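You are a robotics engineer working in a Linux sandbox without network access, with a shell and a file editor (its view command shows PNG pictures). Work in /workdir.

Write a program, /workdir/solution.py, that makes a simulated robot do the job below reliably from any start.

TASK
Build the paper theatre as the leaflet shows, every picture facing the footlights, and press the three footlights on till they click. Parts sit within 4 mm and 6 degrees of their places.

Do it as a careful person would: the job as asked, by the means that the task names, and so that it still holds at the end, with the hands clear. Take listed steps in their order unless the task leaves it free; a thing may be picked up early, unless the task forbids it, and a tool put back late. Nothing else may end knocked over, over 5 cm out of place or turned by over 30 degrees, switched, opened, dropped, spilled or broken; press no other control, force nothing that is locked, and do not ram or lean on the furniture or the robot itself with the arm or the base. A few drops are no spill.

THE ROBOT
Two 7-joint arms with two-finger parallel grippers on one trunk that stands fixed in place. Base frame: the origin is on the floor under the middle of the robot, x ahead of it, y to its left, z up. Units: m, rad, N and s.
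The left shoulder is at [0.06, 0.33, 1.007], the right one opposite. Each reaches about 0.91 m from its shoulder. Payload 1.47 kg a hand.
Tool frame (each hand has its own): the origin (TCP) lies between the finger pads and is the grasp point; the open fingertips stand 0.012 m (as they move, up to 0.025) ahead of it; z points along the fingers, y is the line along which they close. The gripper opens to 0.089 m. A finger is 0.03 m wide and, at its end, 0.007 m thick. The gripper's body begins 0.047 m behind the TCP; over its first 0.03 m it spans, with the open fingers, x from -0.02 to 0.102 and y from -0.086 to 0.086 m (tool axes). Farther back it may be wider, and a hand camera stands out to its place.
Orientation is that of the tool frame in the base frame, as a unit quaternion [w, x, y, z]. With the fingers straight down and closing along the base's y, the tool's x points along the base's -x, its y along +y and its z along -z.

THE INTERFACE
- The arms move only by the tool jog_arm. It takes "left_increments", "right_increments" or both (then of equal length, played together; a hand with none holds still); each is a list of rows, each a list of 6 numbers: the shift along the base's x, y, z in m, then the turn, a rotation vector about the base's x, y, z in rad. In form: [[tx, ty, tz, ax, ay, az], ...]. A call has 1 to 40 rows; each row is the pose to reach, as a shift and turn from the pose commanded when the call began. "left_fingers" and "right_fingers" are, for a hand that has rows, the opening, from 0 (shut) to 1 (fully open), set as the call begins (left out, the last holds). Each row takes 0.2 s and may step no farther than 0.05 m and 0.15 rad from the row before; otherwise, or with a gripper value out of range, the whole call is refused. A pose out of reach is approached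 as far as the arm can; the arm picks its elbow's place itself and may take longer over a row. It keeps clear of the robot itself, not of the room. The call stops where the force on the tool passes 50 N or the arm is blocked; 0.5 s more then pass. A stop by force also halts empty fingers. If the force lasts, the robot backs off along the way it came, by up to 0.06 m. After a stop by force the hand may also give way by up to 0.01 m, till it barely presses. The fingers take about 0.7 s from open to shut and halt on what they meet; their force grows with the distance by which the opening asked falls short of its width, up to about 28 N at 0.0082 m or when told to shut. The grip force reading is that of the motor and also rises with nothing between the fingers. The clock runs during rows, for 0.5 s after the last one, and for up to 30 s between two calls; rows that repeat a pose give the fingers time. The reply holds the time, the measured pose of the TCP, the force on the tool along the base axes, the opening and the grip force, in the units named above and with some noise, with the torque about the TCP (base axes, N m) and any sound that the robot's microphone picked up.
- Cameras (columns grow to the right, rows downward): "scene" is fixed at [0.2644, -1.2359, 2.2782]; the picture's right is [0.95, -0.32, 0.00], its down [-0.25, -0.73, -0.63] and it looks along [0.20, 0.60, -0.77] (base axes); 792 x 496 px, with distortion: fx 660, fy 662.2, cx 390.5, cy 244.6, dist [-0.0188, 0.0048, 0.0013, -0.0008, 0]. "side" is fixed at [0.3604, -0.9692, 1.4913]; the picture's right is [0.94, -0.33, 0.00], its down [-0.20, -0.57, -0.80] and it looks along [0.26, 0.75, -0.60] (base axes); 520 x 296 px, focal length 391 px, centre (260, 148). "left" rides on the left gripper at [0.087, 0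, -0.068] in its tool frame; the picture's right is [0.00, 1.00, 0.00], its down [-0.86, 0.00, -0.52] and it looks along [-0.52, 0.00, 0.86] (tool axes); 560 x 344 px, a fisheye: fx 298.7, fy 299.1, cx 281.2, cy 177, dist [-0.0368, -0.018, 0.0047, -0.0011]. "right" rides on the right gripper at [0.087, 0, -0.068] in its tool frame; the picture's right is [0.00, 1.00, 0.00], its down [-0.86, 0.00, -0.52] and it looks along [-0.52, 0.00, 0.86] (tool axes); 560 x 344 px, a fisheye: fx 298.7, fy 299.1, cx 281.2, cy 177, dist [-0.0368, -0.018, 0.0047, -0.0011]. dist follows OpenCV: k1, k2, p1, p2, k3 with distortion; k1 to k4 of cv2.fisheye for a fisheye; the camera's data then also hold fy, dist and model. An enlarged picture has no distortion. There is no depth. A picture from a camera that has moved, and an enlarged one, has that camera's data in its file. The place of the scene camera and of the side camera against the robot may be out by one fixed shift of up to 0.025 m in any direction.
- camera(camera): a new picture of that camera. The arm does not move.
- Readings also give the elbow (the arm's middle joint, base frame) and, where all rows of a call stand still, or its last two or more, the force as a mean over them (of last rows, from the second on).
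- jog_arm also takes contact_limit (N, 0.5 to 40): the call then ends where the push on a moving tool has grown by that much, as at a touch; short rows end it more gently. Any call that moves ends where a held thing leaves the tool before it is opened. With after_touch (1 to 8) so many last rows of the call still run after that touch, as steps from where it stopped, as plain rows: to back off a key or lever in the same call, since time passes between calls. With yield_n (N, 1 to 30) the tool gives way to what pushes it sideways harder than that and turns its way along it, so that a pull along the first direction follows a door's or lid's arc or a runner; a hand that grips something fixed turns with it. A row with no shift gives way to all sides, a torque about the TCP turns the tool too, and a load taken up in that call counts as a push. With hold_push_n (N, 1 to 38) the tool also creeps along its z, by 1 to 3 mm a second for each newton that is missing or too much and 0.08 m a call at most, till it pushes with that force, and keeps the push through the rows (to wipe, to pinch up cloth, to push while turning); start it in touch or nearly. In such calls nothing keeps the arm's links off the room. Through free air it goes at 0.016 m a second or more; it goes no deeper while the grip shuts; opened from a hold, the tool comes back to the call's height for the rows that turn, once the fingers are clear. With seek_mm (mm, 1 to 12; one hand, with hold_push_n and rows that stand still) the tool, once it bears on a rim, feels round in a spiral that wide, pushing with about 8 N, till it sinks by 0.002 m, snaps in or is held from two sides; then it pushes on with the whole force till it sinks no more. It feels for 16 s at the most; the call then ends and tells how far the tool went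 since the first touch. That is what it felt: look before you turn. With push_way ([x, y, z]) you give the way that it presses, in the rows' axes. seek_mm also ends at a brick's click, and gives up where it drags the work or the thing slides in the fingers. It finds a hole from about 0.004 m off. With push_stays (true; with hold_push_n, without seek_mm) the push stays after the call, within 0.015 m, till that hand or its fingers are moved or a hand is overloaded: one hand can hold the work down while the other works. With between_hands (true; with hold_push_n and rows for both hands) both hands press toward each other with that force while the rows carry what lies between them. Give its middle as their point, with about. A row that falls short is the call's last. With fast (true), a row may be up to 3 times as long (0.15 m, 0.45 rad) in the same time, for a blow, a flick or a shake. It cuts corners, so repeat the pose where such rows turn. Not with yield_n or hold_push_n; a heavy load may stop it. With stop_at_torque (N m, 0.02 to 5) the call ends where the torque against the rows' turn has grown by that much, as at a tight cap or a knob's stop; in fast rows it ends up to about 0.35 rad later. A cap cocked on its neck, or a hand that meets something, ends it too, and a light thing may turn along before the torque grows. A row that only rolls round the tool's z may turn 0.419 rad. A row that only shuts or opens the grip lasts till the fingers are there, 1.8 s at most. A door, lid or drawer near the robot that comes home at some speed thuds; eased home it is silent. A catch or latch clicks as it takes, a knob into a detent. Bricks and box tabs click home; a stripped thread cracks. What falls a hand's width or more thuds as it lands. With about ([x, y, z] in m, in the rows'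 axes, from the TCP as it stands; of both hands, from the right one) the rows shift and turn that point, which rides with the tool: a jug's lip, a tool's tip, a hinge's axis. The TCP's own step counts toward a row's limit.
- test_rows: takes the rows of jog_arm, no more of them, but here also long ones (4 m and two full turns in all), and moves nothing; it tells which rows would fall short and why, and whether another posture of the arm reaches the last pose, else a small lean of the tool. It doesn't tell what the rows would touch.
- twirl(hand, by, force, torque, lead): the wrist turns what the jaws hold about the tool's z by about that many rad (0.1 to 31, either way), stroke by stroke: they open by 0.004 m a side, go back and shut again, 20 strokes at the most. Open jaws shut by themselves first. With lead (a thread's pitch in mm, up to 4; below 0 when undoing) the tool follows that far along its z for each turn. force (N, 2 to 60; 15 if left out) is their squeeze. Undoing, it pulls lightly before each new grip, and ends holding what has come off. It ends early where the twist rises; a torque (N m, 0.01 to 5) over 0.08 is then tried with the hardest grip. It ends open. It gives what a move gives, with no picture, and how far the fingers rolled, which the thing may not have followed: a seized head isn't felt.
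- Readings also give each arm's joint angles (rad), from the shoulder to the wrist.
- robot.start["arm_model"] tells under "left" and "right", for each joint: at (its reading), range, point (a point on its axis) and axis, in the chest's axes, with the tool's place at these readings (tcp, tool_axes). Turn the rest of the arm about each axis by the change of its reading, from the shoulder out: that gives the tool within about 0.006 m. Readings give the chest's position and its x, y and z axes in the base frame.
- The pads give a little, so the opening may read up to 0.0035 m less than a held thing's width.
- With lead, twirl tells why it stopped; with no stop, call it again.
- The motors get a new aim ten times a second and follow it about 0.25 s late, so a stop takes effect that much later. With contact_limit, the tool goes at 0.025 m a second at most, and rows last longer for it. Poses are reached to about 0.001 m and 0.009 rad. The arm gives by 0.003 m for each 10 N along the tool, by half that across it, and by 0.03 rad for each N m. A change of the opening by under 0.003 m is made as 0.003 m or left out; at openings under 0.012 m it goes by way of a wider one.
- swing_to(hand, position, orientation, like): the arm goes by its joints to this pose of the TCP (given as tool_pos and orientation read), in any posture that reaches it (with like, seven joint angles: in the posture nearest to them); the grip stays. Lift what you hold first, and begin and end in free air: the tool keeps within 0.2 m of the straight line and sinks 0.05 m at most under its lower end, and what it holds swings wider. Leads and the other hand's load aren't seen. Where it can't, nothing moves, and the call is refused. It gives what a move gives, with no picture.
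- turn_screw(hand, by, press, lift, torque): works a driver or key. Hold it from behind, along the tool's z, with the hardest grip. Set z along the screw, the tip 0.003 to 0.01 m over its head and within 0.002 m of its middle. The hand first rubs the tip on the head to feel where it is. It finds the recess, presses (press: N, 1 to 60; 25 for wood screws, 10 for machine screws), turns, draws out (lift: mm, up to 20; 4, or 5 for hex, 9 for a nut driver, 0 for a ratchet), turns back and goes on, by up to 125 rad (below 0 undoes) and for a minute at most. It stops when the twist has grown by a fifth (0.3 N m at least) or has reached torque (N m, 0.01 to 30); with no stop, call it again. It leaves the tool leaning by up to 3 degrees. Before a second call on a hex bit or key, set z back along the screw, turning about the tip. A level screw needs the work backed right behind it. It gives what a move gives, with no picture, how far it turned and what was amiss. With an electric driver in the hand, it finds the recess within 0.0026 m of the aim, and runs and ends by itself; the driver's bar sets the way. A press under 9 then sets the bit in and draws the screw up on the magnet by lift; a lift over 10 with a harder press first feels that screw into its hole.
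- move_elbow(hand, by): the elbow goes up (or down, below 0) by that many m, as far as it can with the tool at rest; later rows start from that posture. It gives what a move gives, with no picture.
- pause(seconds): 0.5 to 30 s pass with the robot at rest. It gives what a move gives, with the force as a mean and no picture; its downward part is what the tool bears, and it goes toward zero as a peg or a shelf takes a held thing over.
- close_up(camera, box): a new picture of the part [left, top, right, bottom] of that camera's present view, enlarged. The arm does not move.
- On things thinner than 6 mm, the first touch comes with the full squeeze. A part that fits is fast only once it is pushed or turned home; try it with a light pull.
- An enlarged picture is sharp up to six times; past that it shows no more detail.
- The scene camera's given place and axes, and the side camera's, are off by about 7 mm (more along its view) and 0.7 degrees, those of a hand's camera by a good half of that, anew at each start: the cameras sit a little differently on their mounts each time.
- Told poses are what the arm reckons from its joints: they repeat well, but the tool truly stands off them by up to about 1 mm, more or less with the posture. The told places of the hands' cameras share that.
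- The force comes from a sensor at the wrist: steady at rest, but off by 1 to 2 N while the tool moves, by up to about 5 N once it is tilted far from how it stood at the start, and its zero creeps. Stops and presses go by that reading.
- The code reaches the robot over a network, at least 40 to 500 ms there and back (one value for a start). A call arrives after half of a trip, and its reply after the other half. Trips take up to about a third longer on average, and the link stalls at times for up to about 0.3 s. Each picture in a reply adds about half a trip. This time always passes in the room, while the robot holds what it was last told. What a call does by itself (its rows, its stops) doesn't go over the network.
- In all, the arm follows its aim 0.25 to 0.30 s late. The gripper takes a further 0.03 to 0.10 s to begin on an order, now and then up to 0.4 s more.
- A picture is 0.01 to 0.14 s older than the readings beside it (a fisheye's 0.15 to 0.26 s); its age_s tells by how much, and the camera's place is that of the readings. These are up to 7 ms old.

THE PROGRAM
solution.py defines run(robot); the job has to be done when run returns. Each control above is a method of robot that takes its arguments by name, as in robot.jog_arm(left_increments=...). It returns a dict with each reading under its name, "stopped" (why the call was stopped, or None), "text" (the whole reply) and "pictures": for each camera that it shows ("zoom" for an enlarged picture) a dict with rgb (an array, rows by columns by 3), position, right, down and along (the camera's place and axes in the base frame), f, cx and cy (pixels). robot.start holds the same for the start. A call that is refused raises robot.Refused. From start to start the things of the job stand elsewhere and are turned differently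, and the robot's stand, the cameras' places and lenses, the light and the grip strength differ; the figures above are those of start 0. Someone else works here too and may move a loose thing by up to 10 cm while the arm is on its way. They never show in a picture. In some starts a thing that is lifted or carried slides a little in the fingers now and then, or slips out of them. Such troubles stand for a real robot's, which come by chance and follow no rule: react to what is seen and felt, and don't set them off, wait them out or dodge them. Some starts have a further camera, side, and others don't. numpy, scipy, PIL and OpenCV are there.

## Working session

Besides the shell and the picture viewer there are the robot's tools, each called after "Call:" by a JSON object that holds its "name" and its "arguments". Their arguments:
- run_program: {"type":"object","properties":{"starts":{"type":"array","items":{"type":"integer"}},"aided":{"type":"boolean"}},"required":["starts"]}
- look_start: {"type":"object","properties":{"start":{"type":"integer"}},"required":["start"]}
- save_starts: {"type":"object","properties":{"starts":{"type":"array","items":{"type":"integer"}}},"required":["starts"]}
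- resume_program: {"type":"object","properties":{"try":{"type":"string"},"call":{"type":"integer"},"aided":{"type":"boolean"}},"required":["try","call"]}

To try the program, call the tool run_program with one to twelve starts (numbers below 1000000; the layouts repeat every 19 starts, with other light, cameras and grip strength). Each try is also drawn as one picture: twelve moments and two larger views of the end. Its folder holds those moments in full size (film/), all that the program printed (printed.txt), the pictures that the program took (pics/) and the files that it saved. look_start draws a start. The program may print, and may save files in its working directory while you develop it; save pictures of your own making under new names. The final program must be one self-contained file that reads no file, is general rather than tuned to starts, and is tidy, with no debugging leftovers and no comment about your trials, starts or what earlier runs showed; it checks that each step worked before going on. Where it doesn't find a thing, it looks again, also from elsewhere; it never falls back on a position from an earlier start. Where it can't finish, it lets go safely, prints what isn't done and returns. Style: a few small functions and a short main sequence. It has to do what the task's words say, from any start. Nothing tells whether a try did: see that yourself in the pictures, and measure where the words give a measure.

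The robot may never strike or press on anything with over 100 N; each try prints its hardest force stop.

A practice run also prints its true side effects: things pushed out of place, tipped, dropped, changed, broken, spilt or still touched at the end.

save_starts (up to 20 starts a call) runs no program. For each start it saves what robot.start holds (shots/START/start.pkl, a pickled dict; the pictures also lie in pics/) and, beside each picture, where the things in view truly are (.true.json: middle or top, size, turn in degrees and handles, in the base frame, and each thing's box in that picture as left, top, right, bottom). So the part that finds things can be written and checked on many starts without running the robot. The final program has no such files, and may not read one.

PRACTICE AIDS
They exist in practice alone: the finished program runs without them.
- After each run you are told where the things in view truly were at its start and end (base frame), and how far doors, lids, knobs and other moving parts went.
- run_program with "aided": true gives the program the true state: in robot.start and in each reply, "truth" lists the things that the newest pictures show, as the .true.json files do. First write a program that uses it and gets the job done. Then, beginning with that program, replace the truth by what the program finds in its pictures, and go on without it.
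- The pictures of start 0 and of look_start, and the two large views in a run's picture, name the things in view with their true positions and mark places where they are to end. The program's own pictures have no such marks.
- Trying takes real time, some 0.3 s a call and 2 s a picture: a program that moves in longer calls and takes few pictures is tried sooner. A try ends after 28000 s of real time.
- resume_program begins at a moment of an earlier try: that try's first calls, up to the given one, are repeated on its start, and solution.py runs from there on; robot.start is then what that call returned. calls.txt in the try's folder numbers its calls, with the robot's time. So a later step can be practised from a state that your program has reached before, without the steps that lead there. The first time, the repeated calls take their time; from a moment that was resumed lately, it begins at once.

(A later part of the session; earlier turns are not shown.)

```bash
cd /workdir; sed -n 60,240p src/20_art*; cat src/40_hand* src/45_grips*
```

```text
        small = cv2.resize(canvas, tuple(self.size), interpolation=cv2.INTER_AREA)
        self.rgb, self.mask = small[..., :3].astype(np.float32), small[..., 3] == 255

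    def grid(self, margin=0):
        """The middles of the cells in the thing's frame, with so many more cells all round."""
        x, y = np.meshgrid(*[np.arange(-margin, n + margin) + 0.5 for n in self.size])
        return apply(self.plane, self.cell * np.dstack([x, y, 0 * x]) + (*self.low, 0))


def shapes_of(text, mirrored=False):
    shapes = []
    for shape in text.split(";"):
        colour, *words = shape.split()
        points = np.array([word.split(",") for word in words if word != "*"], float)
        if words[-1] == "*":
            points = np.vstack([points, points[::-1] * (-1, 1)])
        elif len(points) == 2:
            angles = np.radians(np.arange(0, 360, 15))
            points = points[0] + points[1] * np.c_[np.cos(angles), np.sin(angles)]
        shapes.append((colour, points * (-1 if mirrored else 1, 1)))
    return shapes


def rectangle(x, y, width, depth):
    return (x, y) + np.array([(-1, -1), (1, -1), (1, 1), (-1, 1)]) * (width / 2, depth / 2)


def edges_of(corners, z, spacing=4):
    """Points along a level outline, each followed by the direction to the left of the outline."""
    rows = []
    for a, b in zip(corners, np.roll(corners, -1, 0)):
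        count = int(norm(b - a) / spacing) + 1
        x, y = unit(b - a)
        rows += [(*a + (b - a) * (i + 0.5) / count, z, -y, x, 0) for i in range(count)]
    return np.array(rows)


class Board:
    """A block with slots; its frame lies in the middle of its top."""

    def __init__(self, name, colour, size, slots, full=False, tint=(1, -0.5, 0), ground="table"):
        self.name, self.size, self.slots = name, np.array(size), slots
        self.tint = tint  # the mix of red, green and blue in which its top stands out
        self.corners = np.c_[rectangle(0, 0, *size), np.zeros(4)]
        self.holes = {slot: rectangle(*slot, 90.8 if slot in LONG_SLOTS else 24.8, 3.4)
                      for slot in slots if not full}
        shapes = [(ground, rectangle(0, 0, *self.size + 44)), (colour, rectangle(0, 0, *size))]
        self.sprite = Sprite(shapes + [("slot", hole) for hole in self.holes.values()], 3, pose())
        self.outline = edges_of(self.corners[:, :2], 0)
        if full:  # the tall cards hide its back
            self.sprite.mask &= self.sprite.grid()[..., 1] < 70
            self.outline = self.outline[self.outline[:, 1] < 110]
        self.place = None

    def edges(self):
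        return np.vstack([self.outline, *[edges_of(hole[::-1], -1.2) for hole in self.holes.values()]])


class Part:
    """A piece to be put in. It stands at its spot on a board: first its rack, at last the stage."""
    board = spot = holder = None

    @property
    def place(self):
        return self.board.place @ self.spot

    def lay(self, place):
        """Note that it is at this place, and in no hand."""
        self.spot, self.holder = inv(self.board.place) @ place, None

    def is_solid(self, width):
        """Whether it bears a hard grip where it is this wide: on its faces, not from edge to edge."""
        return width < self.width + 5


class Card(Part):
    """A cut-out; its frame lies where its tab begins."""
    width, depth = 3, 14  # its thickness, and how far it goes in
    period = 0  # the length after which its print repeats
    sway = pose()  # how far leaning pillars have taken its seat out of place

    def __init__(self, name, hand, slot, fingertip, lean, pitch=0.0):
        self.name, self.hand, self.slot = name, hand, slot
        self.sprite = sprite = Sprite(self.shapes(), 0.5, pose(y=-self.width / 2, rx=90))
        self.height, self.tip = sprite.high[1], fingertip[1]
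        self.grip = pose(fingertip[0], 0, self.tip, ry=lean) @ from_above(hand)
        self.tilt = pose(z=-2, rx=pitch) @ pose(z=2)  # how it is held as it goes in
        self.drop = max(0, 12 - 23 / max(pitch, 1))  # how far a pitched card slides by itself
        inside = sprite.grid()[::8, ::8][sprite.mask[::8, ::8]]
        front = np.vstack([inside, apply(sprite.plane, edges_of(self.shapes()[1][1], 0, 2)[:, :3]),
                           apply(sprite.plane, edges_of(self.shapes()[0][1], 0, 2)[:, :3])])
        self.points, self.middle = np.vstack([front, front * (1, -1, 1)]), inside.mean(0) * (1, 0, 1)

    def shapes(self):
        tab = 45 if self.slot in LONG_SLOTS else 12
        text = f"card {tab - 2},-14 {tab},-12 {tab},0 *;" + PICTURES[self.name.split()[-1]]
        return shapes_of(text, self.name.startswith("right"))

    def sides(self):
        """The shapes that each side shows, and its plane."""
        blank = [("card", points * (-1, 1)) for _, points in self.shapes()]
        return [(self.shapes(), self.sprite.plane), (blank, pose(rz=180) @ self.sprite.plane)]


class Beam(Card):
    """The beam is carried like a card; its frame lies in its underside."""
    width, depth, period, spot = 16, 9, 22.6, pose(0, 35)

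    def shapes(self):
        x = np.linspace(-113, 113, 161)
        swags = np.c_[x, 15.3 - 9.9 * np.abs(np.sin(np.pi * x / self.period))]
        dots = "".join(f"; card {self.period * (k + 0.5)},13.5 1.5,1.5" for k in range(-5, 5))
        bands = "red 114,0 114,20 *; gold 113,1.4 113,2.9 *; gold 113,17.1 113,18.6 *"
        return shapes_of(bands + dots) + [("gold", np.vstack([swags + (0, 0.6), swags[::-1] - (0, 0.6)]))]

    def sides(self):
        top = shapes_of("red 114,-8 114,8 *") + [("slot", rectangle(0, 0, 24.8, 3.4))]
        bottom = top[:1] + [("slot", rectangle(x, 0, 16, 4)) for x in (-94, 94)]
        return [(self.shapes(), self.sprite.plane), (top, pose(z=20)), (bottom, pose(rx=180)),
                (self.shapes()[:1], pose(rz=180) @ self.sprite.plane)]


def from_above(hand):
    """The tool with its shut fingertips at the origin, closing along y, its camera inward."""
    return pose(z=FINGERTIP) @ (pose(rx=180) if hand == "left" else pose(ry=180))


class Footlight(Part):
    """It is held by the fingers' lower corners, from the front, so that the hand stays clear of the
    beam and its camera looks straight down on it."""
    hand, width, height, tip = "right", 15, 21, 8.7
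    grip = pose(z=tip, rz=-90) @ pose(ry=52) @ pose(-10.5, 0, -4) @ from_above(hand)
    sprite = Sprite(shapes_of(PICTURES["footlight"]), 0.15, pose(z=10), weights=(0, 1, 0))
    pin = Sprite(shapes_of(PICTURES["pin"]), 0.1, pose(z=3), weights=(0, 1, 0))
    points = box((-7, 0, 7), (-7, 0, 7), (3, 10, 19))

    def __init__(self, name, x):
        self.name, self.slot = name, (x, -68)
        self.spot = self.home = pose(x, -88)


def unpack():
    """The stage, each hand's rack, the beam's top, and the parts in the leaflet's order."""
    stage = Board("stage", "beech", (230, 164), [
        (0, 68), (-60, 42), (-5, 42), (60, 42), (-72, 16), (26, 16), (72, 16), (-60, -10),
        (-14, -10), (60, -10), (-94, -36), (-38, -36), (30, -36), (94, -36)])
    racks = {
        "left": Board("dark rack", "walnut", (250, 240), [
            (0, 95), (-75, 35), (-5, 35), (75, 35), (-75, -30), (0, -30), (75, -30), (-75, -85),
            (30, -85)], full=True, tint=(1, -1.3, 0)),
        "right": Board("pale rack", "birch", (250, 240), [
            (-65, 95), (10, 95), (80, 95), (-70, -30), (0, -30), (70, -30)], full=True)}
    # Each grip leans so that the hand passes the card's neighbours in the rack and on the stage.
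    parts = [Card("backdrop", "left", (0, 68), (0, 108), -40, pitch=-0.7),
             Card("cottage", "right", (-5, 42), (8, 47), 0, pitch=12),
             Card("left pine", "left", (-60, 42), (0, 90), -20),
             Card("right pine", "right", (60, 42), (0, 90), -15),
             Card("deer", "left", (26, 16), (-10, 50), -20, pitch=4.5),
             Card("right oak", "left", (72, 16), (0, 98), -42),
             Card("left oak", "right", (-72, 16), (0, 96), 0),
             Card("fox", "left", (-14, -10), (4, 29), -10),
             Card("left fern", "left", (-60, -10), (-8, 22), -47, pitch=3),
             Card("right fern", "right", (60, -10), (8, 22), 45, pitch=3),
             Card("toadstool", "right", (-38, -36), (0, 20), 15),
             Card("hare", "left", (30, -36), (-1, 26), -22),
             Card("left pillar", "left", (-94, -36), (3, 108), -20),
             Card("right pillar", "right", (94, -36), (-3, 108), 0),
             Beam("beam", "right", (0, -36, 123), (0, 5), 0),
             Card("crest", "left", (0, -36, 143), (0, 17), -30),
             Footlight("left footlight", -55),
             Footlight("middle footlight", 0),
             Footlight("right footlight", 55)]
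    beam = Board("beam", "red", (228, 16), [(0, 0)], tint=(1, -1.3, 0), ground="birch")
    for part in parts:
        part.board = racks[part.hand]
    return stage, racks, beam, parts


# ------------------------------------------------------------------------------------------ moving

REACH = 640  # the most that an arm is stretched, from shoulder to wrist
EASY_POSTURE = [0, -0.6, 0, 2.3, 0, 1.4, -2.3]  # the elbow up, the wrist free to turn outward
NUDGES = [(0, 0), (0, 1.5), (0, -1.5), (2.5, 0), (-2.5, 0)]


class Trouble(Exception):
    """A step that did not work."""


class Hand:
    def __init__(self, robot, name):
        self.robot, self.name, self.side = robot, name, 1 if name == "left" else -1
        self.shoulder = 1000 * np.add(robot.start["arm_model"][name]["point"][0],
                                      robot.start["chest position"])
        self.parking = pose(360, 450 * self.side, 1070, rz=70 * self.side) @ pose(ry=180)
        self.mount = pose()  # the camera's true pose against its told one
        self.grip = None  # the tool's pose in the frame of the part that it holds
        self.read(robot.start)

    def read(self, reply, asked=None):
        """Take in a reply. The pose last asked for, if it was reached, tells better than the
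        measured one what the next rows will count from."""
        w, *xyz = reply[f"{self.name}_orientation"]
        turn = Rotation.from_quat([*xyz, w]).as_rotvec(degrees=True)
        self.tool = pose(*np.multiply(reply[f"{self.name}_tool_pos"], 1000), *turn)
        reached = asked is not None and not reply["stopped"] and max(apart(asked, self.tool)) < 2.5
        self.asked = blend(asked, self.tool, 0.3) if reached else self.tool
        self.gap = 1000 * reply[f"{self.name}_grip_width"]
        self.reply = reply

    def excess(self, tool):
        """By how much a pose of the tool lies out of reach."""
        x, y, z = apply(inv(tool), self.shoulder)
        return np.hypot(np.hypot(x, y) - 76, z + 247) - REACH

    def within_reach(self, place, grip):
        """The tool's pose for a held thing's place, leaning to the shoulder as far as it has to."""
        tool, pivot = place @ grip, place[:3, 3]
        axis = unit(np.cross(apply(tool, (0, 0, -247)) - pivot, self.shoulder - pivot))
        for _ in range(12):
            if self.excess(tool) > 0.1:
                tool = turned(tool, pivot, axis * min(self.excess(tool) / 7, 6))
        return tool

    def steps(self, a, b, grip, step):
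        start, end = self.within_reach(a, grip), self.within_reach(b, grip)
        distance, angle = apart(start, end)
        if distance <= step and angle <= min(step / 2, 7):
            return [end]
        middle = blend(a, b, 0.5)
        return self.steps(a, middle, grip, step) + self.steps(middle, b, grip, step)

    def rows(self, tools):
        rows = [[*(tool - self.asked)[:3, 3] / 1000, *np.radians(six(tool @ inv(self.asked))[3:])]
                for tool in tools]
        return {f"{self.name}_increments": np.round(rows, 6).tolist()}

    def play(self, tools, gap=None, **options):
        """Run through poses of the tool, one a row; False if the arm was stopped on the way."""
        if gap is not None:
            options[f"{self.name}_fingers"] = gap / 89
        for first in range(0, len(tools), 40):
            some = tools[first:first + 40]
            self.read(self.robot.jog_arm(**self.rows(some), **options), some[-1])
            if self.reply["stopped"]:
                return False
        return True

    def move(self, places, grip, step=42, **options):
        """Take a frame through the places in straight lines; grip is the tool's pose in it."""
        tools = []
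        for a, b in zip([self.tool @ inv(grip), *places], places):
            tools += self.steps(a, b, grip, step)
            tools.append(tools[-1])
        free = self.play(tools, **options)
        if "out of reach" in self.reply["text"] and apart(self.tool, tools[-1])[0] > 4:
            raise Trouble(f"the {self.name} arm did not reach its aim")
        if not free and "contact_limit" not in options:
            raise Trouble(self.reply["stopped"])
        return free

    def rest(self):
        """Let the arm come to rest; tells the upward force on the tool."""
        self.read(self.robot.pause(seconds=0.5), self.asked)
        return self.reply[f"{self.name}_wrist_force"][2]

    def fingers(self, gap):
        self.play([self.asked] * 2, gap)

    def holds(self):
        return self.gap > 1 and self.reply[f"{self.name}_gripper_force"] > 4

    def shut(self, part, place, width):
        """Grip a part that is at this place: its faces hard, its edges too lightly to buckle it."""
        opening = self.gap
        if part.is_solid(width):
            self.fingers(0)
            caught = -2 < self.gap - width < 1.5
        else:
            for gap in np.arange(width + 5, width - 9, -1.5):
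                self.fingers(gap + 5.5)
                self.fingers(gap)
                if caught := self.holds() and self.gap > gap + 0.4:
                    break
        if not caught:
            self.fingers(opening)
            raise Trouble(f"the fingers missed the {part.name}")
        part.holder, self.grip = self, inv(place) @ self.tool

    def insert(self, seat, grip, depth):
        """Lower a held part into its seat. Where it bears on the rim, try a little to the side."""
        for nudge in NUDGES:
            self.move([seat @ pose(*nudge, depth + 4)], grip, step=10)
            for _ in range(2):
                self.move([seat @ pose(*nudge)], grip, step=4, contact_limit=7)
                height = (inv(seat) @ self.tool @ inv(grip))[2, 3]
                log('IN', r6(inv(seat) @ self.tool @ inv(grip)))
                if height < 2:
                    return True
            if height < depth - 5:
                return True
        return False

    def settle(self, seat, grip, axes):
        """Bring a held part exactly over its seat, along those of the seat's axes that are 1."""
        for _ in range(5):
            offset = (inv(seat) @ self.tool @ inv(grip))[:3, 3]
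            if norm(offset * axes) < 0.45:
                return
            self.move([seat @ pose(*offset - offset * axes)], grip)

    def try_swing(self, tool):
        x, y, z, w = Rotation.from_matrix(tool[:3, :3]).as_quat()
        with suppress(self.robot.Refused):
            self.read(self.robot.swing_to(hand=self.name, position=(tool[:3, 3] / 1000).tolist(),
                                          orientation=[w, x, y, z], like=EASY_POSTURE))
            return not self.reply["stopped"]
        return False

    def swing(self, tool):
        """Go to a pose in free air by the joints: at once, else by way of the parking place, else
        with the wrist unwound first."""
        tool = self.within_reach(tool, pose())
        for _ in range(2):
            if self.try_swing(tool) or self.try_swing(self.parking) and self.try_swing(tool):
                return
            roll = self.side * (90 + np.degrees(self.reply[f"{self.name}_joint angles"][6]))
            self.move([self.tool @ pose(rz=roll * share) for share in (0.5, 1)], pose())
        raise Trouble(f"the {self.name} arm finds no way to its aim")

    def reaches(self, tools):
        return "fall short" not in self.robot.test_rows(**self.rows(tools))["text"]

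    def park(self):
        self.swing(self.parking)

    def aim(self, point, distance, heading, slant, **options):
        """Point the camera at a point. It looks toward heading, counted outward from straight
        ahead, and by slant off straight down."""
        place = pose(*point, rz=self.side * heading) @ pose(ry=180 - slant) @ pose(rz=90)
        self.move([place], pose(z=-distance) @ inv(CAMERA), **options)

    def look(self, points=None):
        """A new view from this hand's camera, enlarged on the points if any are given."""
        if points is None:
            picture = self.robot.camera(camera=self.name)["pictures"][self.name]
        else:
            wide = self.robot.start["pictures"][self.name]
            pixels = View(wide, self.tool @ CAMERA @ self.mount).pixels(points)
            size = np.array(wide["rgb"].shape[1::-1])
            low = np.clip(pixels.min(0) - 12, 0, size - 40)
            high = np.clip(pixels.max(0) + 12, low + 40, size)
            part = [int(value) for value in (*low, *high)]
            picture = self.robot.close_up(camera=self.name, box=part)["pictures"]["zoom"]
        told = self.tool @ CAMERA
        axes = np.c_[picture["right"], picture["down"], picture["along"]]
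        told[:3, :3] = Rotation.from_matrix(axes).as_matrix()
        return View(picture, told @ self.mount)


# ------------------------------------------------------------------- gripping a part that lies anyhow

ROOM = 12  # by how much the fingers open wider than what they are to take


def fingertip(gap):
    return np.sqrt(55 ** 2 - (gap / 2 - 8) ** 2) - 29.8


def overlap(tool, gap, points, margin=2):
    """How deep each point lies in the hand or in the way that it came by; below 0 if clear."""
    half, tip = gap / 2, fingertip(gap)
    low, high, wide, front = np.transpose([[
        (-15, 15, half + 7, tip), (-9, 9, half + 14, tip - 6), (-13, 13, half + 25, tip - 24),
        (-9, 9, half + 50, -32), (-24, 24, 52, -45), (0, 106, 17, -56), (-63, 42, 50, -80)]])
    x, y, z = apply(inv(tool), points).T
    inside = (low - margin < x) & (x < high + margin) & (np.abs(y) < wide + margin)
    return np.where(inside, front, -np.inf).max(0) - z


def hand_points(tool, gap):
    points = np.mgrid[-65:110:5, -95:96:5, -125:26:5].reshape(3, -1).T
    between = (np.abs(points[:, 1]) < gap / 2 - 2) & (points[:, 2] > -30)
    return apply(tool, points[(overlap(pose(), gap, points) > -2) & ~between])


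def grip_on(part, turn, lane, depth):
    """The fingers so turned, so far to the side and so deep over a part: how poor a hold that is,
    the tool's pose and the width held. None if the part would not stay in them."""
    points = apply(inv(turn), part.points - part.middle)
    x, y, z = points.T
    end = z[np.abs(x - lane) < 15].min() + depth
    held, nearly = ((np.abs(x - lane) < 15 + more) & (z < end + more) for more in (0, 3))
    low, width = y[held].min(), np.ptp(y[held])
    touched = [points[held & (np.abs(y - level) < 1)][:, ::2] for level in (low, low + width)]
    a, b = (spots[norm(spots, axis=1).argmin()] for spots in touched)
    if abs(turn[1, 1]) > 0.5:
        firm = np.ptp(x[held & (z < end - 3)]) > 12
        flaw = 0.3 * norm(a) - 2 * depth
    else:
        firm = 15 < width < 72 and np.ptp(y[nearly]) < width + 4 and norm(a - b) < width / 3
        flaw = 50 + width / 5 + sum(norm(spot) + 0.4 * abs(spot[0] - lane) for spot in (a, b)) - 2 * depth
    if firm:
        return flaw, pose(*part.middle) @ turn @ pose(lane, low + width / 2, end - fingertip(width)), width


@cache
def face_grips(part):
    grips = []
    for spin, flip in product(range(0, 360, 15), (0, 180)):
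        turn = pose(ry=spin) @ pose(rz=flip)
        x = apply(inv(turn), part.points - part.middle)[:, 0]
        lanes = np.arange(x.min() + 4, x.max() - 3, 6)
        grips += [grip_on(part, turn, lane, depth) for lane, depth in product(lanes, (8, 12, 17))]
    return [grip for grip in grips if grip]


@cache
def edge_grips(part):
    turns = [pose(ry=spin) @ pose(rz=90) @ pose(ry=pitch)
             for spin, pitch in product(range(0, 360, 15), np.arange(0, 360, 22.5))]
    grips = [grip_on(part, *way) for way in product(turns, (-14, -7, 0, 7, 14), (2.4, 6, 12))]
    return [grip for grip in grips if grip]


def free_grips(grips, obstacles, cost):
    """Those grips at which the hand meets no obstacle, the best first, each with its width."""
    for _, grip, width in sorted(grips, key=lambda each: each[0] + cost(each[1])):
        if overlap(grip, width + ROOM, obstacles).max() < 0:
            yield grip, width


def next_grip(part):
    """How the other hand is to take a held part. The part's own hand takes it as nearly as it can by
    the part's own grip; the other one takes it from opposite, and leaves that grip free if it can."""
    giver = part.holder
    taken, way = hand_points(giver.grip, giver.gap), part.grip[:3, 2]
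    if giver.name == part.hand:
        grips, way = face_grips(part), -way
        choices = np.vstack([taken, hand_points(part.grip, part.width + ROOM)]), taken
    else:
        grips, choices = [(-100, part.grip, part.width), *face_grips(part)], [taken]
    for obstacles in choices:
        for grip, _ in free_grips(grips, obstacles, lambda grip: -60 * grip[:3, 2] @ way):
            return grip
    raise Trouble(f"there is no room for both hands on the {part.name}")
```

```bash
cd /workdir; cat src/50_job* src/60_cards*
```

```text
# ----------------------------------------------------------------------------------------- the job

TABLE_MIDDLE = (650, -100, 770)  # where the search for the stage begins
LOOKOUTS = [(25, 30), (90, 10), (50, 45), (140, 20)]  # heading and slant of the views of a search
SURVEY = [(15, 56), (45, 56), (20, 32), (90, 30), (90, 0), (140, 25)]  # and of those of a lost part
SWEEP = 55  # how far the line between the hands may swing from left-right as they turn the stage
ARM_GIVE = 10  # by how much a hand lags when it drags a board
TRIES = 6  # how often a part is tried before the job is given up


class Job:
    def __init__(self, robot):
        self.robot = robot
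        self.clear = 160  # the height over the stage at which things pass over all that stands
        self.hands = {name: Hand(robot, name) for name in ("right", "left")}
        self.stage, self.racks, self.beam, self.parts = unpack()
        self.stage.place = pose(*TABLE_MIDDLE)

    def cards_of(self, hand):
        return [part for part in self.parts if part.hand == hand.name and type(part) is Card]

    def other(self, hand):
        return self.hands["left" if hand.name == "right" else "right"]

    def high(self, place, extra=0):
        return at_height(place, self.stage.place[2, 3] + self.clear + extra)

    # finding things

    def guesses(self, hand, board, near, turns):
        """Rough places of a board, each seen from elsewhere."""
        for heading, slant in LOOKOUTS:
            hand.aim(near, 420, heading, slant, gap=89)
            yield match(hand.look(), board.sprite, [pose(*near, rz=turn) for turn in turns], 220)[1]

    def calibrate(self, hand):
        """Find the stage, and by it the true pose of the hand's camera."""
        stage = self.stage
        for guess in self.guesses(hand, stage, stage.place[:3, 3], range(0, 360, 6)):
            sightings = []
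            for heading, slant in ((10, 55), (90, 25), (160, 10), (90, -15)):
                hand.aim(guess[:3, 3], 350, heading, slant)
                hand.rest()
                view = hand.look(apply(guess, stage.corners * 1.1))
                places = [guess @ pose(z=z, rz=turn) for z in range(-24, 25, 8) for turn in (-3, 0, 3)]
                score, place = match(view, stage.sprite, places, 60)
                place = fit(view, stage, place, range(6)) if score > 0.45 else None
                if place is None or sightings and apart(place, sightings[0][1])[0] > 25:
                    break
                sightings.append((view, place))
            else:
                hand.mount, stage.place = solve_mount(sightings, stage)
                return
        raise Trouble("the stage was not found")

    def find(self, hand, board, near, turns=range(-132, -47, 6)):
        for guess in self.guesses(hand, board, near, turns):
            hand.aim(guess[:3, 3], 350, 90, 0)
            view = hand.look(apply(guess, board.corners * 1.2))
            _, place = match(view, board.sprite, [guess @ pose(rz=turn) for turn in range(-8, 9, 2)], 50)
            place = fit(view, board, place)
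            if place is not None:
                board.place = place
                return
        raise Trouble(f"the {board.name} was not found")

    def still_there(self, hand, board, limit=6):
        """Refine a board's place from where the hand is. If it has been moved, seek it anew."""
        place = fit(hand.look(apply(board.place, board.edges()[:, :3])), board, board.place)
        if place is None or apart(place, board.place)[0] > limit:
            self.find(hand, board, board.place[:3, 3])
            return False
        board.place = place
        return True

    def sort_cards(self, hand):
        """See which card stands in which slot of the hand's rack."""
        rack, cards = self.racks[hand.name], self.cards_of(hand)
        hand.aim(apply(rack.place, (0, 0, 30)), 350, 35, 48, gap=89)
        view = hand.look(apply(rack.place, box((-110, 110), (-95, 95), (0, 130))))
        scores = [[match(view, card.sprite, [rack.place @ pose(*slot)], 4, card.sprite.grid()[..., 2] > 4)[0]
                   for slot in rack.slots] for card in cards]
        for i, j in zip(*linear_sum_assignment(scores, maximize=True)):
            cards[i].spot = pose(*rack.slots[j])
            log(cards[i].name, rack.slots[j], round(scores[i][j], 2), np.round(sorted(scores[i])[-2:], 2))

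    # making room

    def drag(self, hand, spot, shift):
        """Press the shut fingers on a spot of a board and draw it along."""
        grip = from_above(hand.name)
        hand.move([self.high(spot), spot @ pose(z=8)], grip, gap=0)
        hand.move([spot @ pose(z=-6)], grip, contact_limit=4)
        touch = hand.tool @ inv(grip)
        end = pose(*shift + ARM_GIVE * unit(shift)) @ touch
        hand.move([touch] * 5 + [end], grip, step=8, hold_push_n=26)
        hand.move([self.high(hand.tool @ inv(grip), 20)], grip)

    def lane(self):
        """The y of the two racks' inner edges, left and right."""
        return [apply(self.racks[name].place, (125 * side, -50, 0))[1]
                for name, side in (("left", 1), ("right", -1))]

    def draw_racks(self):
        """Draw each rack near enough for its hand, and aside if the stage has no room to turn."""
        left, right = self.lane()
        aside = max(0, norm(self.stage.size) + 10 - (left - right)) / 2
        if abs(yaw(self.stage.place) + 90) < 25:
            aside = 0
        for name, hand in self.hands.items():
            rack = self.racks[name]
            tools = [card.place @ pose(z=card.depth + 2, rx=1) @ card.grip for card in self.cards_of(hand)]
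            nearer = np.clip(1.2 * max(map(hand.excess, tools)) + 3, 0, 38)
            if nearer > 3 or aside > 1:
                self.drag(hand, rack.place @ pose(27, -58), (-nearer, aside * hand.side, 0))
                self.find(hand, rack, rack.place[:3, 3])
                hand.park()

    def swivel(self, turn):
        """Turn the stage about its middle, as far as one stroke goes: the two hands push on
        opposite sides, near opposite corners."""
        start, sense = self.stage.place, np.sign(turn)
        width, depth = self.stage.size / 2
        faces = [pose(rz=90 * k) @ pose(*spot, -7) for k, spot in
                 enumerate([(width, 55 * sense), (depth, 85 * sense)] * 2)]
        offsets = [(start @ face - start)[:2, 3] for face in faces]
        rooms = [(SWEEP + sense * np.degrees(np.arctan2(x, y))) % 360 for x, y in offsets]
        room, k = max((room, k) for k, room in enumerate(rooms) if room < 2 * SWEEP + 5)
        angles = np.linspace(-14, min(abs(turn), room), 36) * sense
        paths = {}
        for name, face in (("left", faces[k]), ("right", faces[k - 2])):
            sides = [start @ pose(rz=angle) @ face for angle in angles]
            paths[self.hands[name]] = [pose(*apply(side, (np.abs(side[:2, 0]) @ (15, 8.5), 0, 0)))
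                                       for side in sides]
        grip, rows = from_above("left"), {}
        for hand, path in paths.items():
            hand.move([self.high(path[0]), path[0] @ pose(z=25)], grip, gap=0)
            hand.move([path[0]], grip, contact_limit=5)
            rows |= hand.rows([hand.within_reach(place, grip) for place in path + path[-2:-5:-1]])
        if not any(hand.reply["stopped"] for hand in paths):
            reply = self.robot.jog_arm(**rows)
            log('SWIVEL', angles[-1], reply['text'].replace('\n', ' | ')[:900])
            for hand in paths:
                hand.read(reply)
        for hand in paths:
            hand.move([self.high(hand.tool, 25)], pose())
            hand.park()

    def face_stage(self):
        """Bring the stage between the racks' front halves, its footlight side to the robot."""
        hand, stage = self.hands["right"], self.stage
        goal = pose(self.front, np.mean(self.lane()), stage.place[2, 3], rz=-90)
        for _ in range(9):
            distance, angle = apart(stage.place, goal)
            if distance > 12:
                shift = (goal - stage.place)[:3, 3]
                self.drag(hand, pose(*stage.place[:3, 3] + 40 * unit(shift), rz=-90), shift)
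            elif angle > 3:
                self.swivel(yaw(inv(stage.place) @ goal))
            else:
                return
            self.find(hand, stage, goal[:3, 3], range(0, 360, 6))
            log('STAGE', r6(stage.place), 'goal', r6(goal)[:2])
        raise Trouble("the stage could not be turned to face the robot")

    def set_up(self):
        for hand in self.hands.values():
            hand.park()
        for name, hand in self.hands.items():
            self.calibrate(hand)
            self.find(hand, self.racks[name], self.stage.place[:3, 3] + (0, 280 * hand.side, -10.5))
            self.sort_cards(hand)
            hand.park()
        self.front = min(rack.place[0, 3] for rack in self.racks.values()) - 84
        self.draw_racks()
        self.face_stage()
        self.hands["right"].park()

    # cards

    def watch(self, hand):
        """Put the hand's camera before the stage, out of the other arm's way."""
        x, y, z = self.stage.place[:3, 3]
        hand.aim((x + 70, y + hand.side * max(120, 0.35 * abs(hand.shoulder[1] - y)), z), 412, 5, 58, gap=0)

    def front_view(self, watcher, top):
        """The watcher's view of the stage up to that height, set right by the stage's edges."""
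        stage = self.stage
        view = watcher.look(apply(stage.place, [*stage.corners, (-110, -36, top), (110, -36, top)]))
        seen = fit(view, stage, stage.place, (0, 1, 2, 5))
        if seen is None or max(apart(seen, stage.place, corner)[0] for corner in stage.corners) > 10:
            raise Trouble("the stage is not where it was")
        view.camera = stage.place @ inv(seen) @ view.camera
        return view

    def see_portal(self, hand):
        """How far the beam lies off its place on the stage, seen from above."""
        top = pose(0, -36, 143)
        hand.aim((self.stage.place @ top)[:3, 3], 250, 90, 0, gap=89)
        hand.rest()
        view = hand.look(apply(self.stage.place @ top, self.beam.corners * (1.05, 8, 1)))
        stage = fit(view, self.stage, self.stage.place)
        seen = None if stage is None else fit(view, self.beam, stage @ top)
        if seen is None:
            raise Trouble("the beam is not seen on its pillars")
        log('PORTAL', r6(inv(stage @ top) @ seen))
        return inv(stage @ top) @ seen

    def prepare(self, card):
        """The beam lies loose on its rack. Its seat and the crest's sway with the pillars."""
        hand = self.hands[card.hand]
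        if card.name == "beam":
            leans = [six(part.spot)[3] for part in self.parts if "pillar" in part.name]
            left, right = (-2.3 * lean * (abs(lean) > 1.2) for lean in leans)
            log('LEAN', leans)
            card.sway = pose(y=(left + right) / 2, rz=np.degrees((right - left) / 188))
            self.find(hand, self.beam, apply(card.place, (0, 0, card.height)))
            card.board, card.spot = self.beam, pose(z=-card.height)
        if card.name == "crest":
            card.sway = self.see_portal(hand)

    def grasp(self, part):
        hand = self.hands[part.hand]
        hand.fingers(part.width + 19)
        hand.move([part.place @ pose(z=part.height - part.tip + 16)], part.grip)
        hand.move([part.place], part.grip, contact_limit=6)
        log('GRIP', part.name, r6(inv(part.place) @ hand.tool @ inv(part.grip)))
        if apart(hand.tool @ inv(part.grip), part.place)[0] > 7:
            raise Trouble(f"the hand did not get down to the {part.name}")
        hand.shut(part, part.place, part.width)

    def pick(self, card):
        hand = self.hands[card.hand]
        self.watch(self.other(hand))
        self.prepare(card)
        for _ in range(3):
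            hand.move([self.high(card.place, -card.tip)], card.grip, gap=60)
            if self.still_there(hand, card.board):
                break
        self.grasp(card)
        hand.move([card.place @ pose(z=card.depth + 4)], hand.grip, step=6)
        hand.move([self.high(card.place, card.depth)], card.grip)

    def see_held(self, card, grip):
        """The tool's true pose on a card that hangs over the stage, as the watcher sees it."""
        hand, stage = self.hands[card.hand], self.stage
        hand.rest()
        if not hand.holds():
            raise Trouble(f"the {card.name} is no longer in the fingers")
        place = fit(hand.look(apply(stage.place, stage.edges()[:, :3])), stage, stage.place)
        log('OWN', card.name, r6(place))
        if place is not None and apart(place, stage.place)[0] < 5:
            stage.place = place
        place = hand.tool @ inv(grip)
        view = self.front_view(self.other(hand), (inv(stage.place) @ place)[2, 3] + card.height + 12)
        local = apply(inv(grip), card.sprite.grid())
        mask = (np.abs(local[..., 0]) > 22) | (local[..., 2] > FINGERTIP + 6)
        score, seen = locate(view, card.sprite, place, 14 + 2 * card.period, 12, mask)
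        log('HELD', card.name, round(score, 2), r6(card.grip @ inv(hand.tool) @ seen))
        return inv(seen) @ hand.tool if score > 0.38 else grip

    def put(self, card):
        hand, stage, grip = self.hands[card.hand], self.stage, card.grip
        seat = pose(*card.slot) @ card.tilt @ card.sway
        hover = seat @ pose(0, -6, card.depth + 14)
        hand.move([self.high(stage.place @ hover, card.depth)], grip)
        for _ in range(3):
            hand.move([stage.place @ hover], grip)
            grip = self.see_held(card, grip)
            if hand.insert(stage.place @ seat @ pose(z=card.drop), grip, card.depth - card.drop):
                break
        else:
            raise Trouble(f"the {card.name} does not go in")
        hand.settle(stage.place @ seat @ inv(card.sway), grip, (0, 1, 0))
        self.leave(card, grip)
        if card.name in ("beam", "crest"):
            self.straighten(card)
        self.check_seated(card)

    def leave(self, card, grip):
        """Let go and draw back. A card that went in steeply pitched is righted by the open fingers."""
        hand, stage = self.hands[card.hand], self.stage
        hand.fingers(card.width + 6)
        card.lay(hand.tool @ inv(grip))
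        if card.drop > 9:
            tip = stage.place @ pose(*card.slot) @ pose(8, 3, 61, rx=15)
            hand.move([tip], from_above(hand.name), step=3)
            hand.move([tip @ pose(z=30)], from_above(hand.name))
        place = hand.tool @ inv(grip)
        hand.move([place @ pose(z=card.height - card.tip + 14)], grip, step=12)
        aside = stage.place @ pose(-170 * hand.side, 0)
        extra = max(0, pose(*card.slot)[2, 3] + card.height + 17 - self.clear) - card.tip
        hand.move([self.high(place @ pose(y=-6), extra), self.high(aside, extra)], grip)

    def straighten(self, card):
        """Where the pillars lean in their slots, draw them upright by the beam or the crest."""
        hand, seat = self.hands[card.hand], self.stage.place @ pose(*card.slot)
        for _ in range(3):
            card.lay(seat @ self.see_portal(hand))
            if max(apart(card.place, seat, end)[0] for end in self.beam.corners) < 2.7:
                break
            log('NOTE straighten', r6(inv(seat) @ card.place))
            hand.move([card.place @ pose(z=60)], card.grip)
            self.grasp(card)
            hand.move([seat], hand.grip, step=2)
            hand.settle(seat, hand.grip, (0, 1, 0))
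            self.leave(card, hand.grip)
        self.watch(hand)

    def check_seated(self, card):
        stage, seat = self.stage, pose(*card.slot)
        view = self.front_view(self.other(self.hands[card.hand]), seat[2, 3] + card.height + 40)
        mask = card.sprite.grid()[..., 2] > 1
        score, seen = locate(view, card.sprite, stage.place @ seat, 16, 8, mask)
        log('SEATED', card.name, round(score, 2), r6(inv(stage.place @ seat) @ seen))
        distance, angle = apart(seen, stage.place @ seat, card.middle)
        if score < 0.38 or distance > 3.5 or angle > 4:
            raise Trouble(f"the {card.name} is not seen in its place")
        if "pillar" in card.name:
            _, seen = match(view, card.sprite, [stage.place @ seat @ pose(rx=k / 4) for k in range(-12, 13)], 3, mask)
        self.seat(card, seen)

    def seat(self, part, place):
        part.board = self.stage
        part.lay(place)
        self.stage.holes.pop(part.slot, None)
        self.clear = max(self.clear, pose(*part.slot)[2, 3] + part.height + 17)

    # footlights

    def see_brass(self, sprite, place, span):
        """The place of a footlight or a pin that stands upright within span of this one, or None."""
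        around = box((-span - 12, span + 12), (-span - 12, span + 12), (0, 20))
        score, seen = match(self.hands[Footlight.hand].look(apply(place, around)), sprite, [place], span)
        log('LIGHT', round(score, 2), r6(inv(place) @ seen)[:3])
        return seen if score > 0.6 else None

    def light_places(self, light):
        """Where a footlight may be: where it was, or at the yellowest spots in a view from above."""
        yield light.place
        hand, others = self.hands[light.hand], self.others(light)
        for near in (light.place[:3, 3], apply(self.stage.place, (60, -68, 0))):
            hand.move([self.high(hand.tool, 40)], pose())
            hand.aim(near, 350, 20, 10, gap=89)
            spots = near + np.mgrid[-130:130:2, -130:130:2, :1].reshape(3, -1).T
            spots[:, 2] = self.ground(spots)
            seen, shown = SoftView(hand.look(spots), others).at(spots.reshape(130, 130, 3) + (0, 0, 5))
            yellow = cv2.morphologyEx(np.maximum(seen[..., 1], 0.25), cv2.MORPH_TOPHAT, np.ones((11, 11)))
            yellow = cv2.GaussianBlur(shown * yellow ** 2, (0, 0), 3).ravel()
            yellow[KDTree(others).query(spots)[0] < 10] = 0
            while yellow.max() > 0.001:
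                spot = spots[yellow.argmax()]
                yellow[norm(spots - spot, axis=1) < 25] = 0
                u, v, _ = apply(inv(self.stage.place), spot)
                if abs(u) > 150 or v < -55:  # elsewhere the hand would meet the theatre
                    place = pose(*spot, rz=-90)
                    hand.move([self.high(hand.tool, 40) @ inv(light.grip), self.high(place)], light.grip)
                    yield place

    def pick_light(self, light):
        hand = self.hands[light.hand]
        if apart(hand.tool, light.place @ light.grip)[1] > 15:
            self.hands_up()
            hand.move([self.high(light.place)], light.grip)
        for place in self.light_places(light):
            hand.move([place @ pose(z=45)], light.grip, gap=60)
            if (place := self.see_brass(light.sprite, place, 20)) is not None:
                light.lay(place)
                return self.grasp(light)
        raise Trouble(f"the {light.name} was not found")

    def press(self, light, seat, grip):
        """Push a footlight onto its pin till it clicks; False if it is still loose. The push slants
        to the front, since the arm gives to the back."""
        hand = self.hands[light.hand]
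        hand.move([seat @ pose(z=12), seat @ pose(z=7.5)], grip, step=3)
        hand.settle(seat, grip, (1, 1, 0))
        weight = hand.rest()
        log('OVER', r6(inv(seat) @ hand.tool @ inv(grip))[:3])
        for z in (5.5, 2, 2):
            deep = pose(0, -0.28 * (z + 8.5), -8.5)
            hand.move([seat @ place for place in (pose(z=z), deep, deep, pose(z=-1))], grip, step=3)
            log('PUSHED', r6(inv(seat) @ hand.tool @ inv(grip))[:3], "snap" in hand.reply["text"])
            if "snap" in hand.reply["text"]:
                return True
            hand.move([seat @ pose(z=2)], grip, step=2)
            log('NOTE pull', hand.rest() - weight)
            if hand.rest() > weight - 2.2:
                return False
            hand.fingers(light.width + 8)  # it sticks half way: take hold higher up
            hand.move([seat @ pose(z=2)], grip)
            hand.fingers(0)
        print(f"The {light.name} is fast on its pin, but no click was heard.")
        return True

    def leave_light(self, light, place):
        hand = self.hands[light.hand]
        hand.fingers(light.width + 8)
        light.lay(place)
        hand.move([place @ pose(0, -2, 26)], hand.grip, step=10)

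    def take_back(self, light):
        """Stand a footlight on its rack again, which rights one that has tipped in the fingers."""
        hand, home = self.hands[light.hand], light.board.place @ light.home
        way = [self.stage.place @ pose(u, v, 13) for u, v in (light.slot, (150, -68))]
        hand.move([*way, home @ pose(z=24), home @ pose(z=8)], hand.grip, step=20)
        hand.move([home], hand.grip, step=3, contact_limit=3)
        self.leave_light(light, home)

    def put_light(self, light):
        hand, stage = self.hands[light.hand], self.stage
        u, v, _ = (inv(stage.place) @ hand.tool @ inv(hand.grip))[:3, 3]
        z = 13 if u > light.slot[0] else 26  # past bare pins, or over footlights that are on
        way = [pose(u, v, z), pose(u, -68, z), pose(*light.slot, z), pose(light.slot[0], -81.5, z)]
        hand.move([stage.place @ place for place in way], hand.grip, step=20)
        hand.rest()
        if not hand.holds():
            raise Trouble(f"the {light.name} is no longer in the fingers")
        seat = self.see_brass(light.pin, stage.place @ pose(*light.slot), 4)
        seen = self.see_brass(light.sprite, hand.tool @ inv(hand.grip), 7)
        if seat is None or seen is None or not self.press(light, seat, inv(seen) @ hand.tool):
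            self.take_back(light)
            raise Trouble(f"the {light.name} did not go on its pin")
        self.leave_light(light, seat)
        seen = self.see_brass(light.sprite, seat, 7)
        if seen is None or apart(seen, seat)[0] > 3:
            raise Trouble(f"the {light.name} is not seen on its pin")
        self.seat(light, seat)
        hand.move([stage.place @ pose(180, -70, 30)], hand.grip)
```

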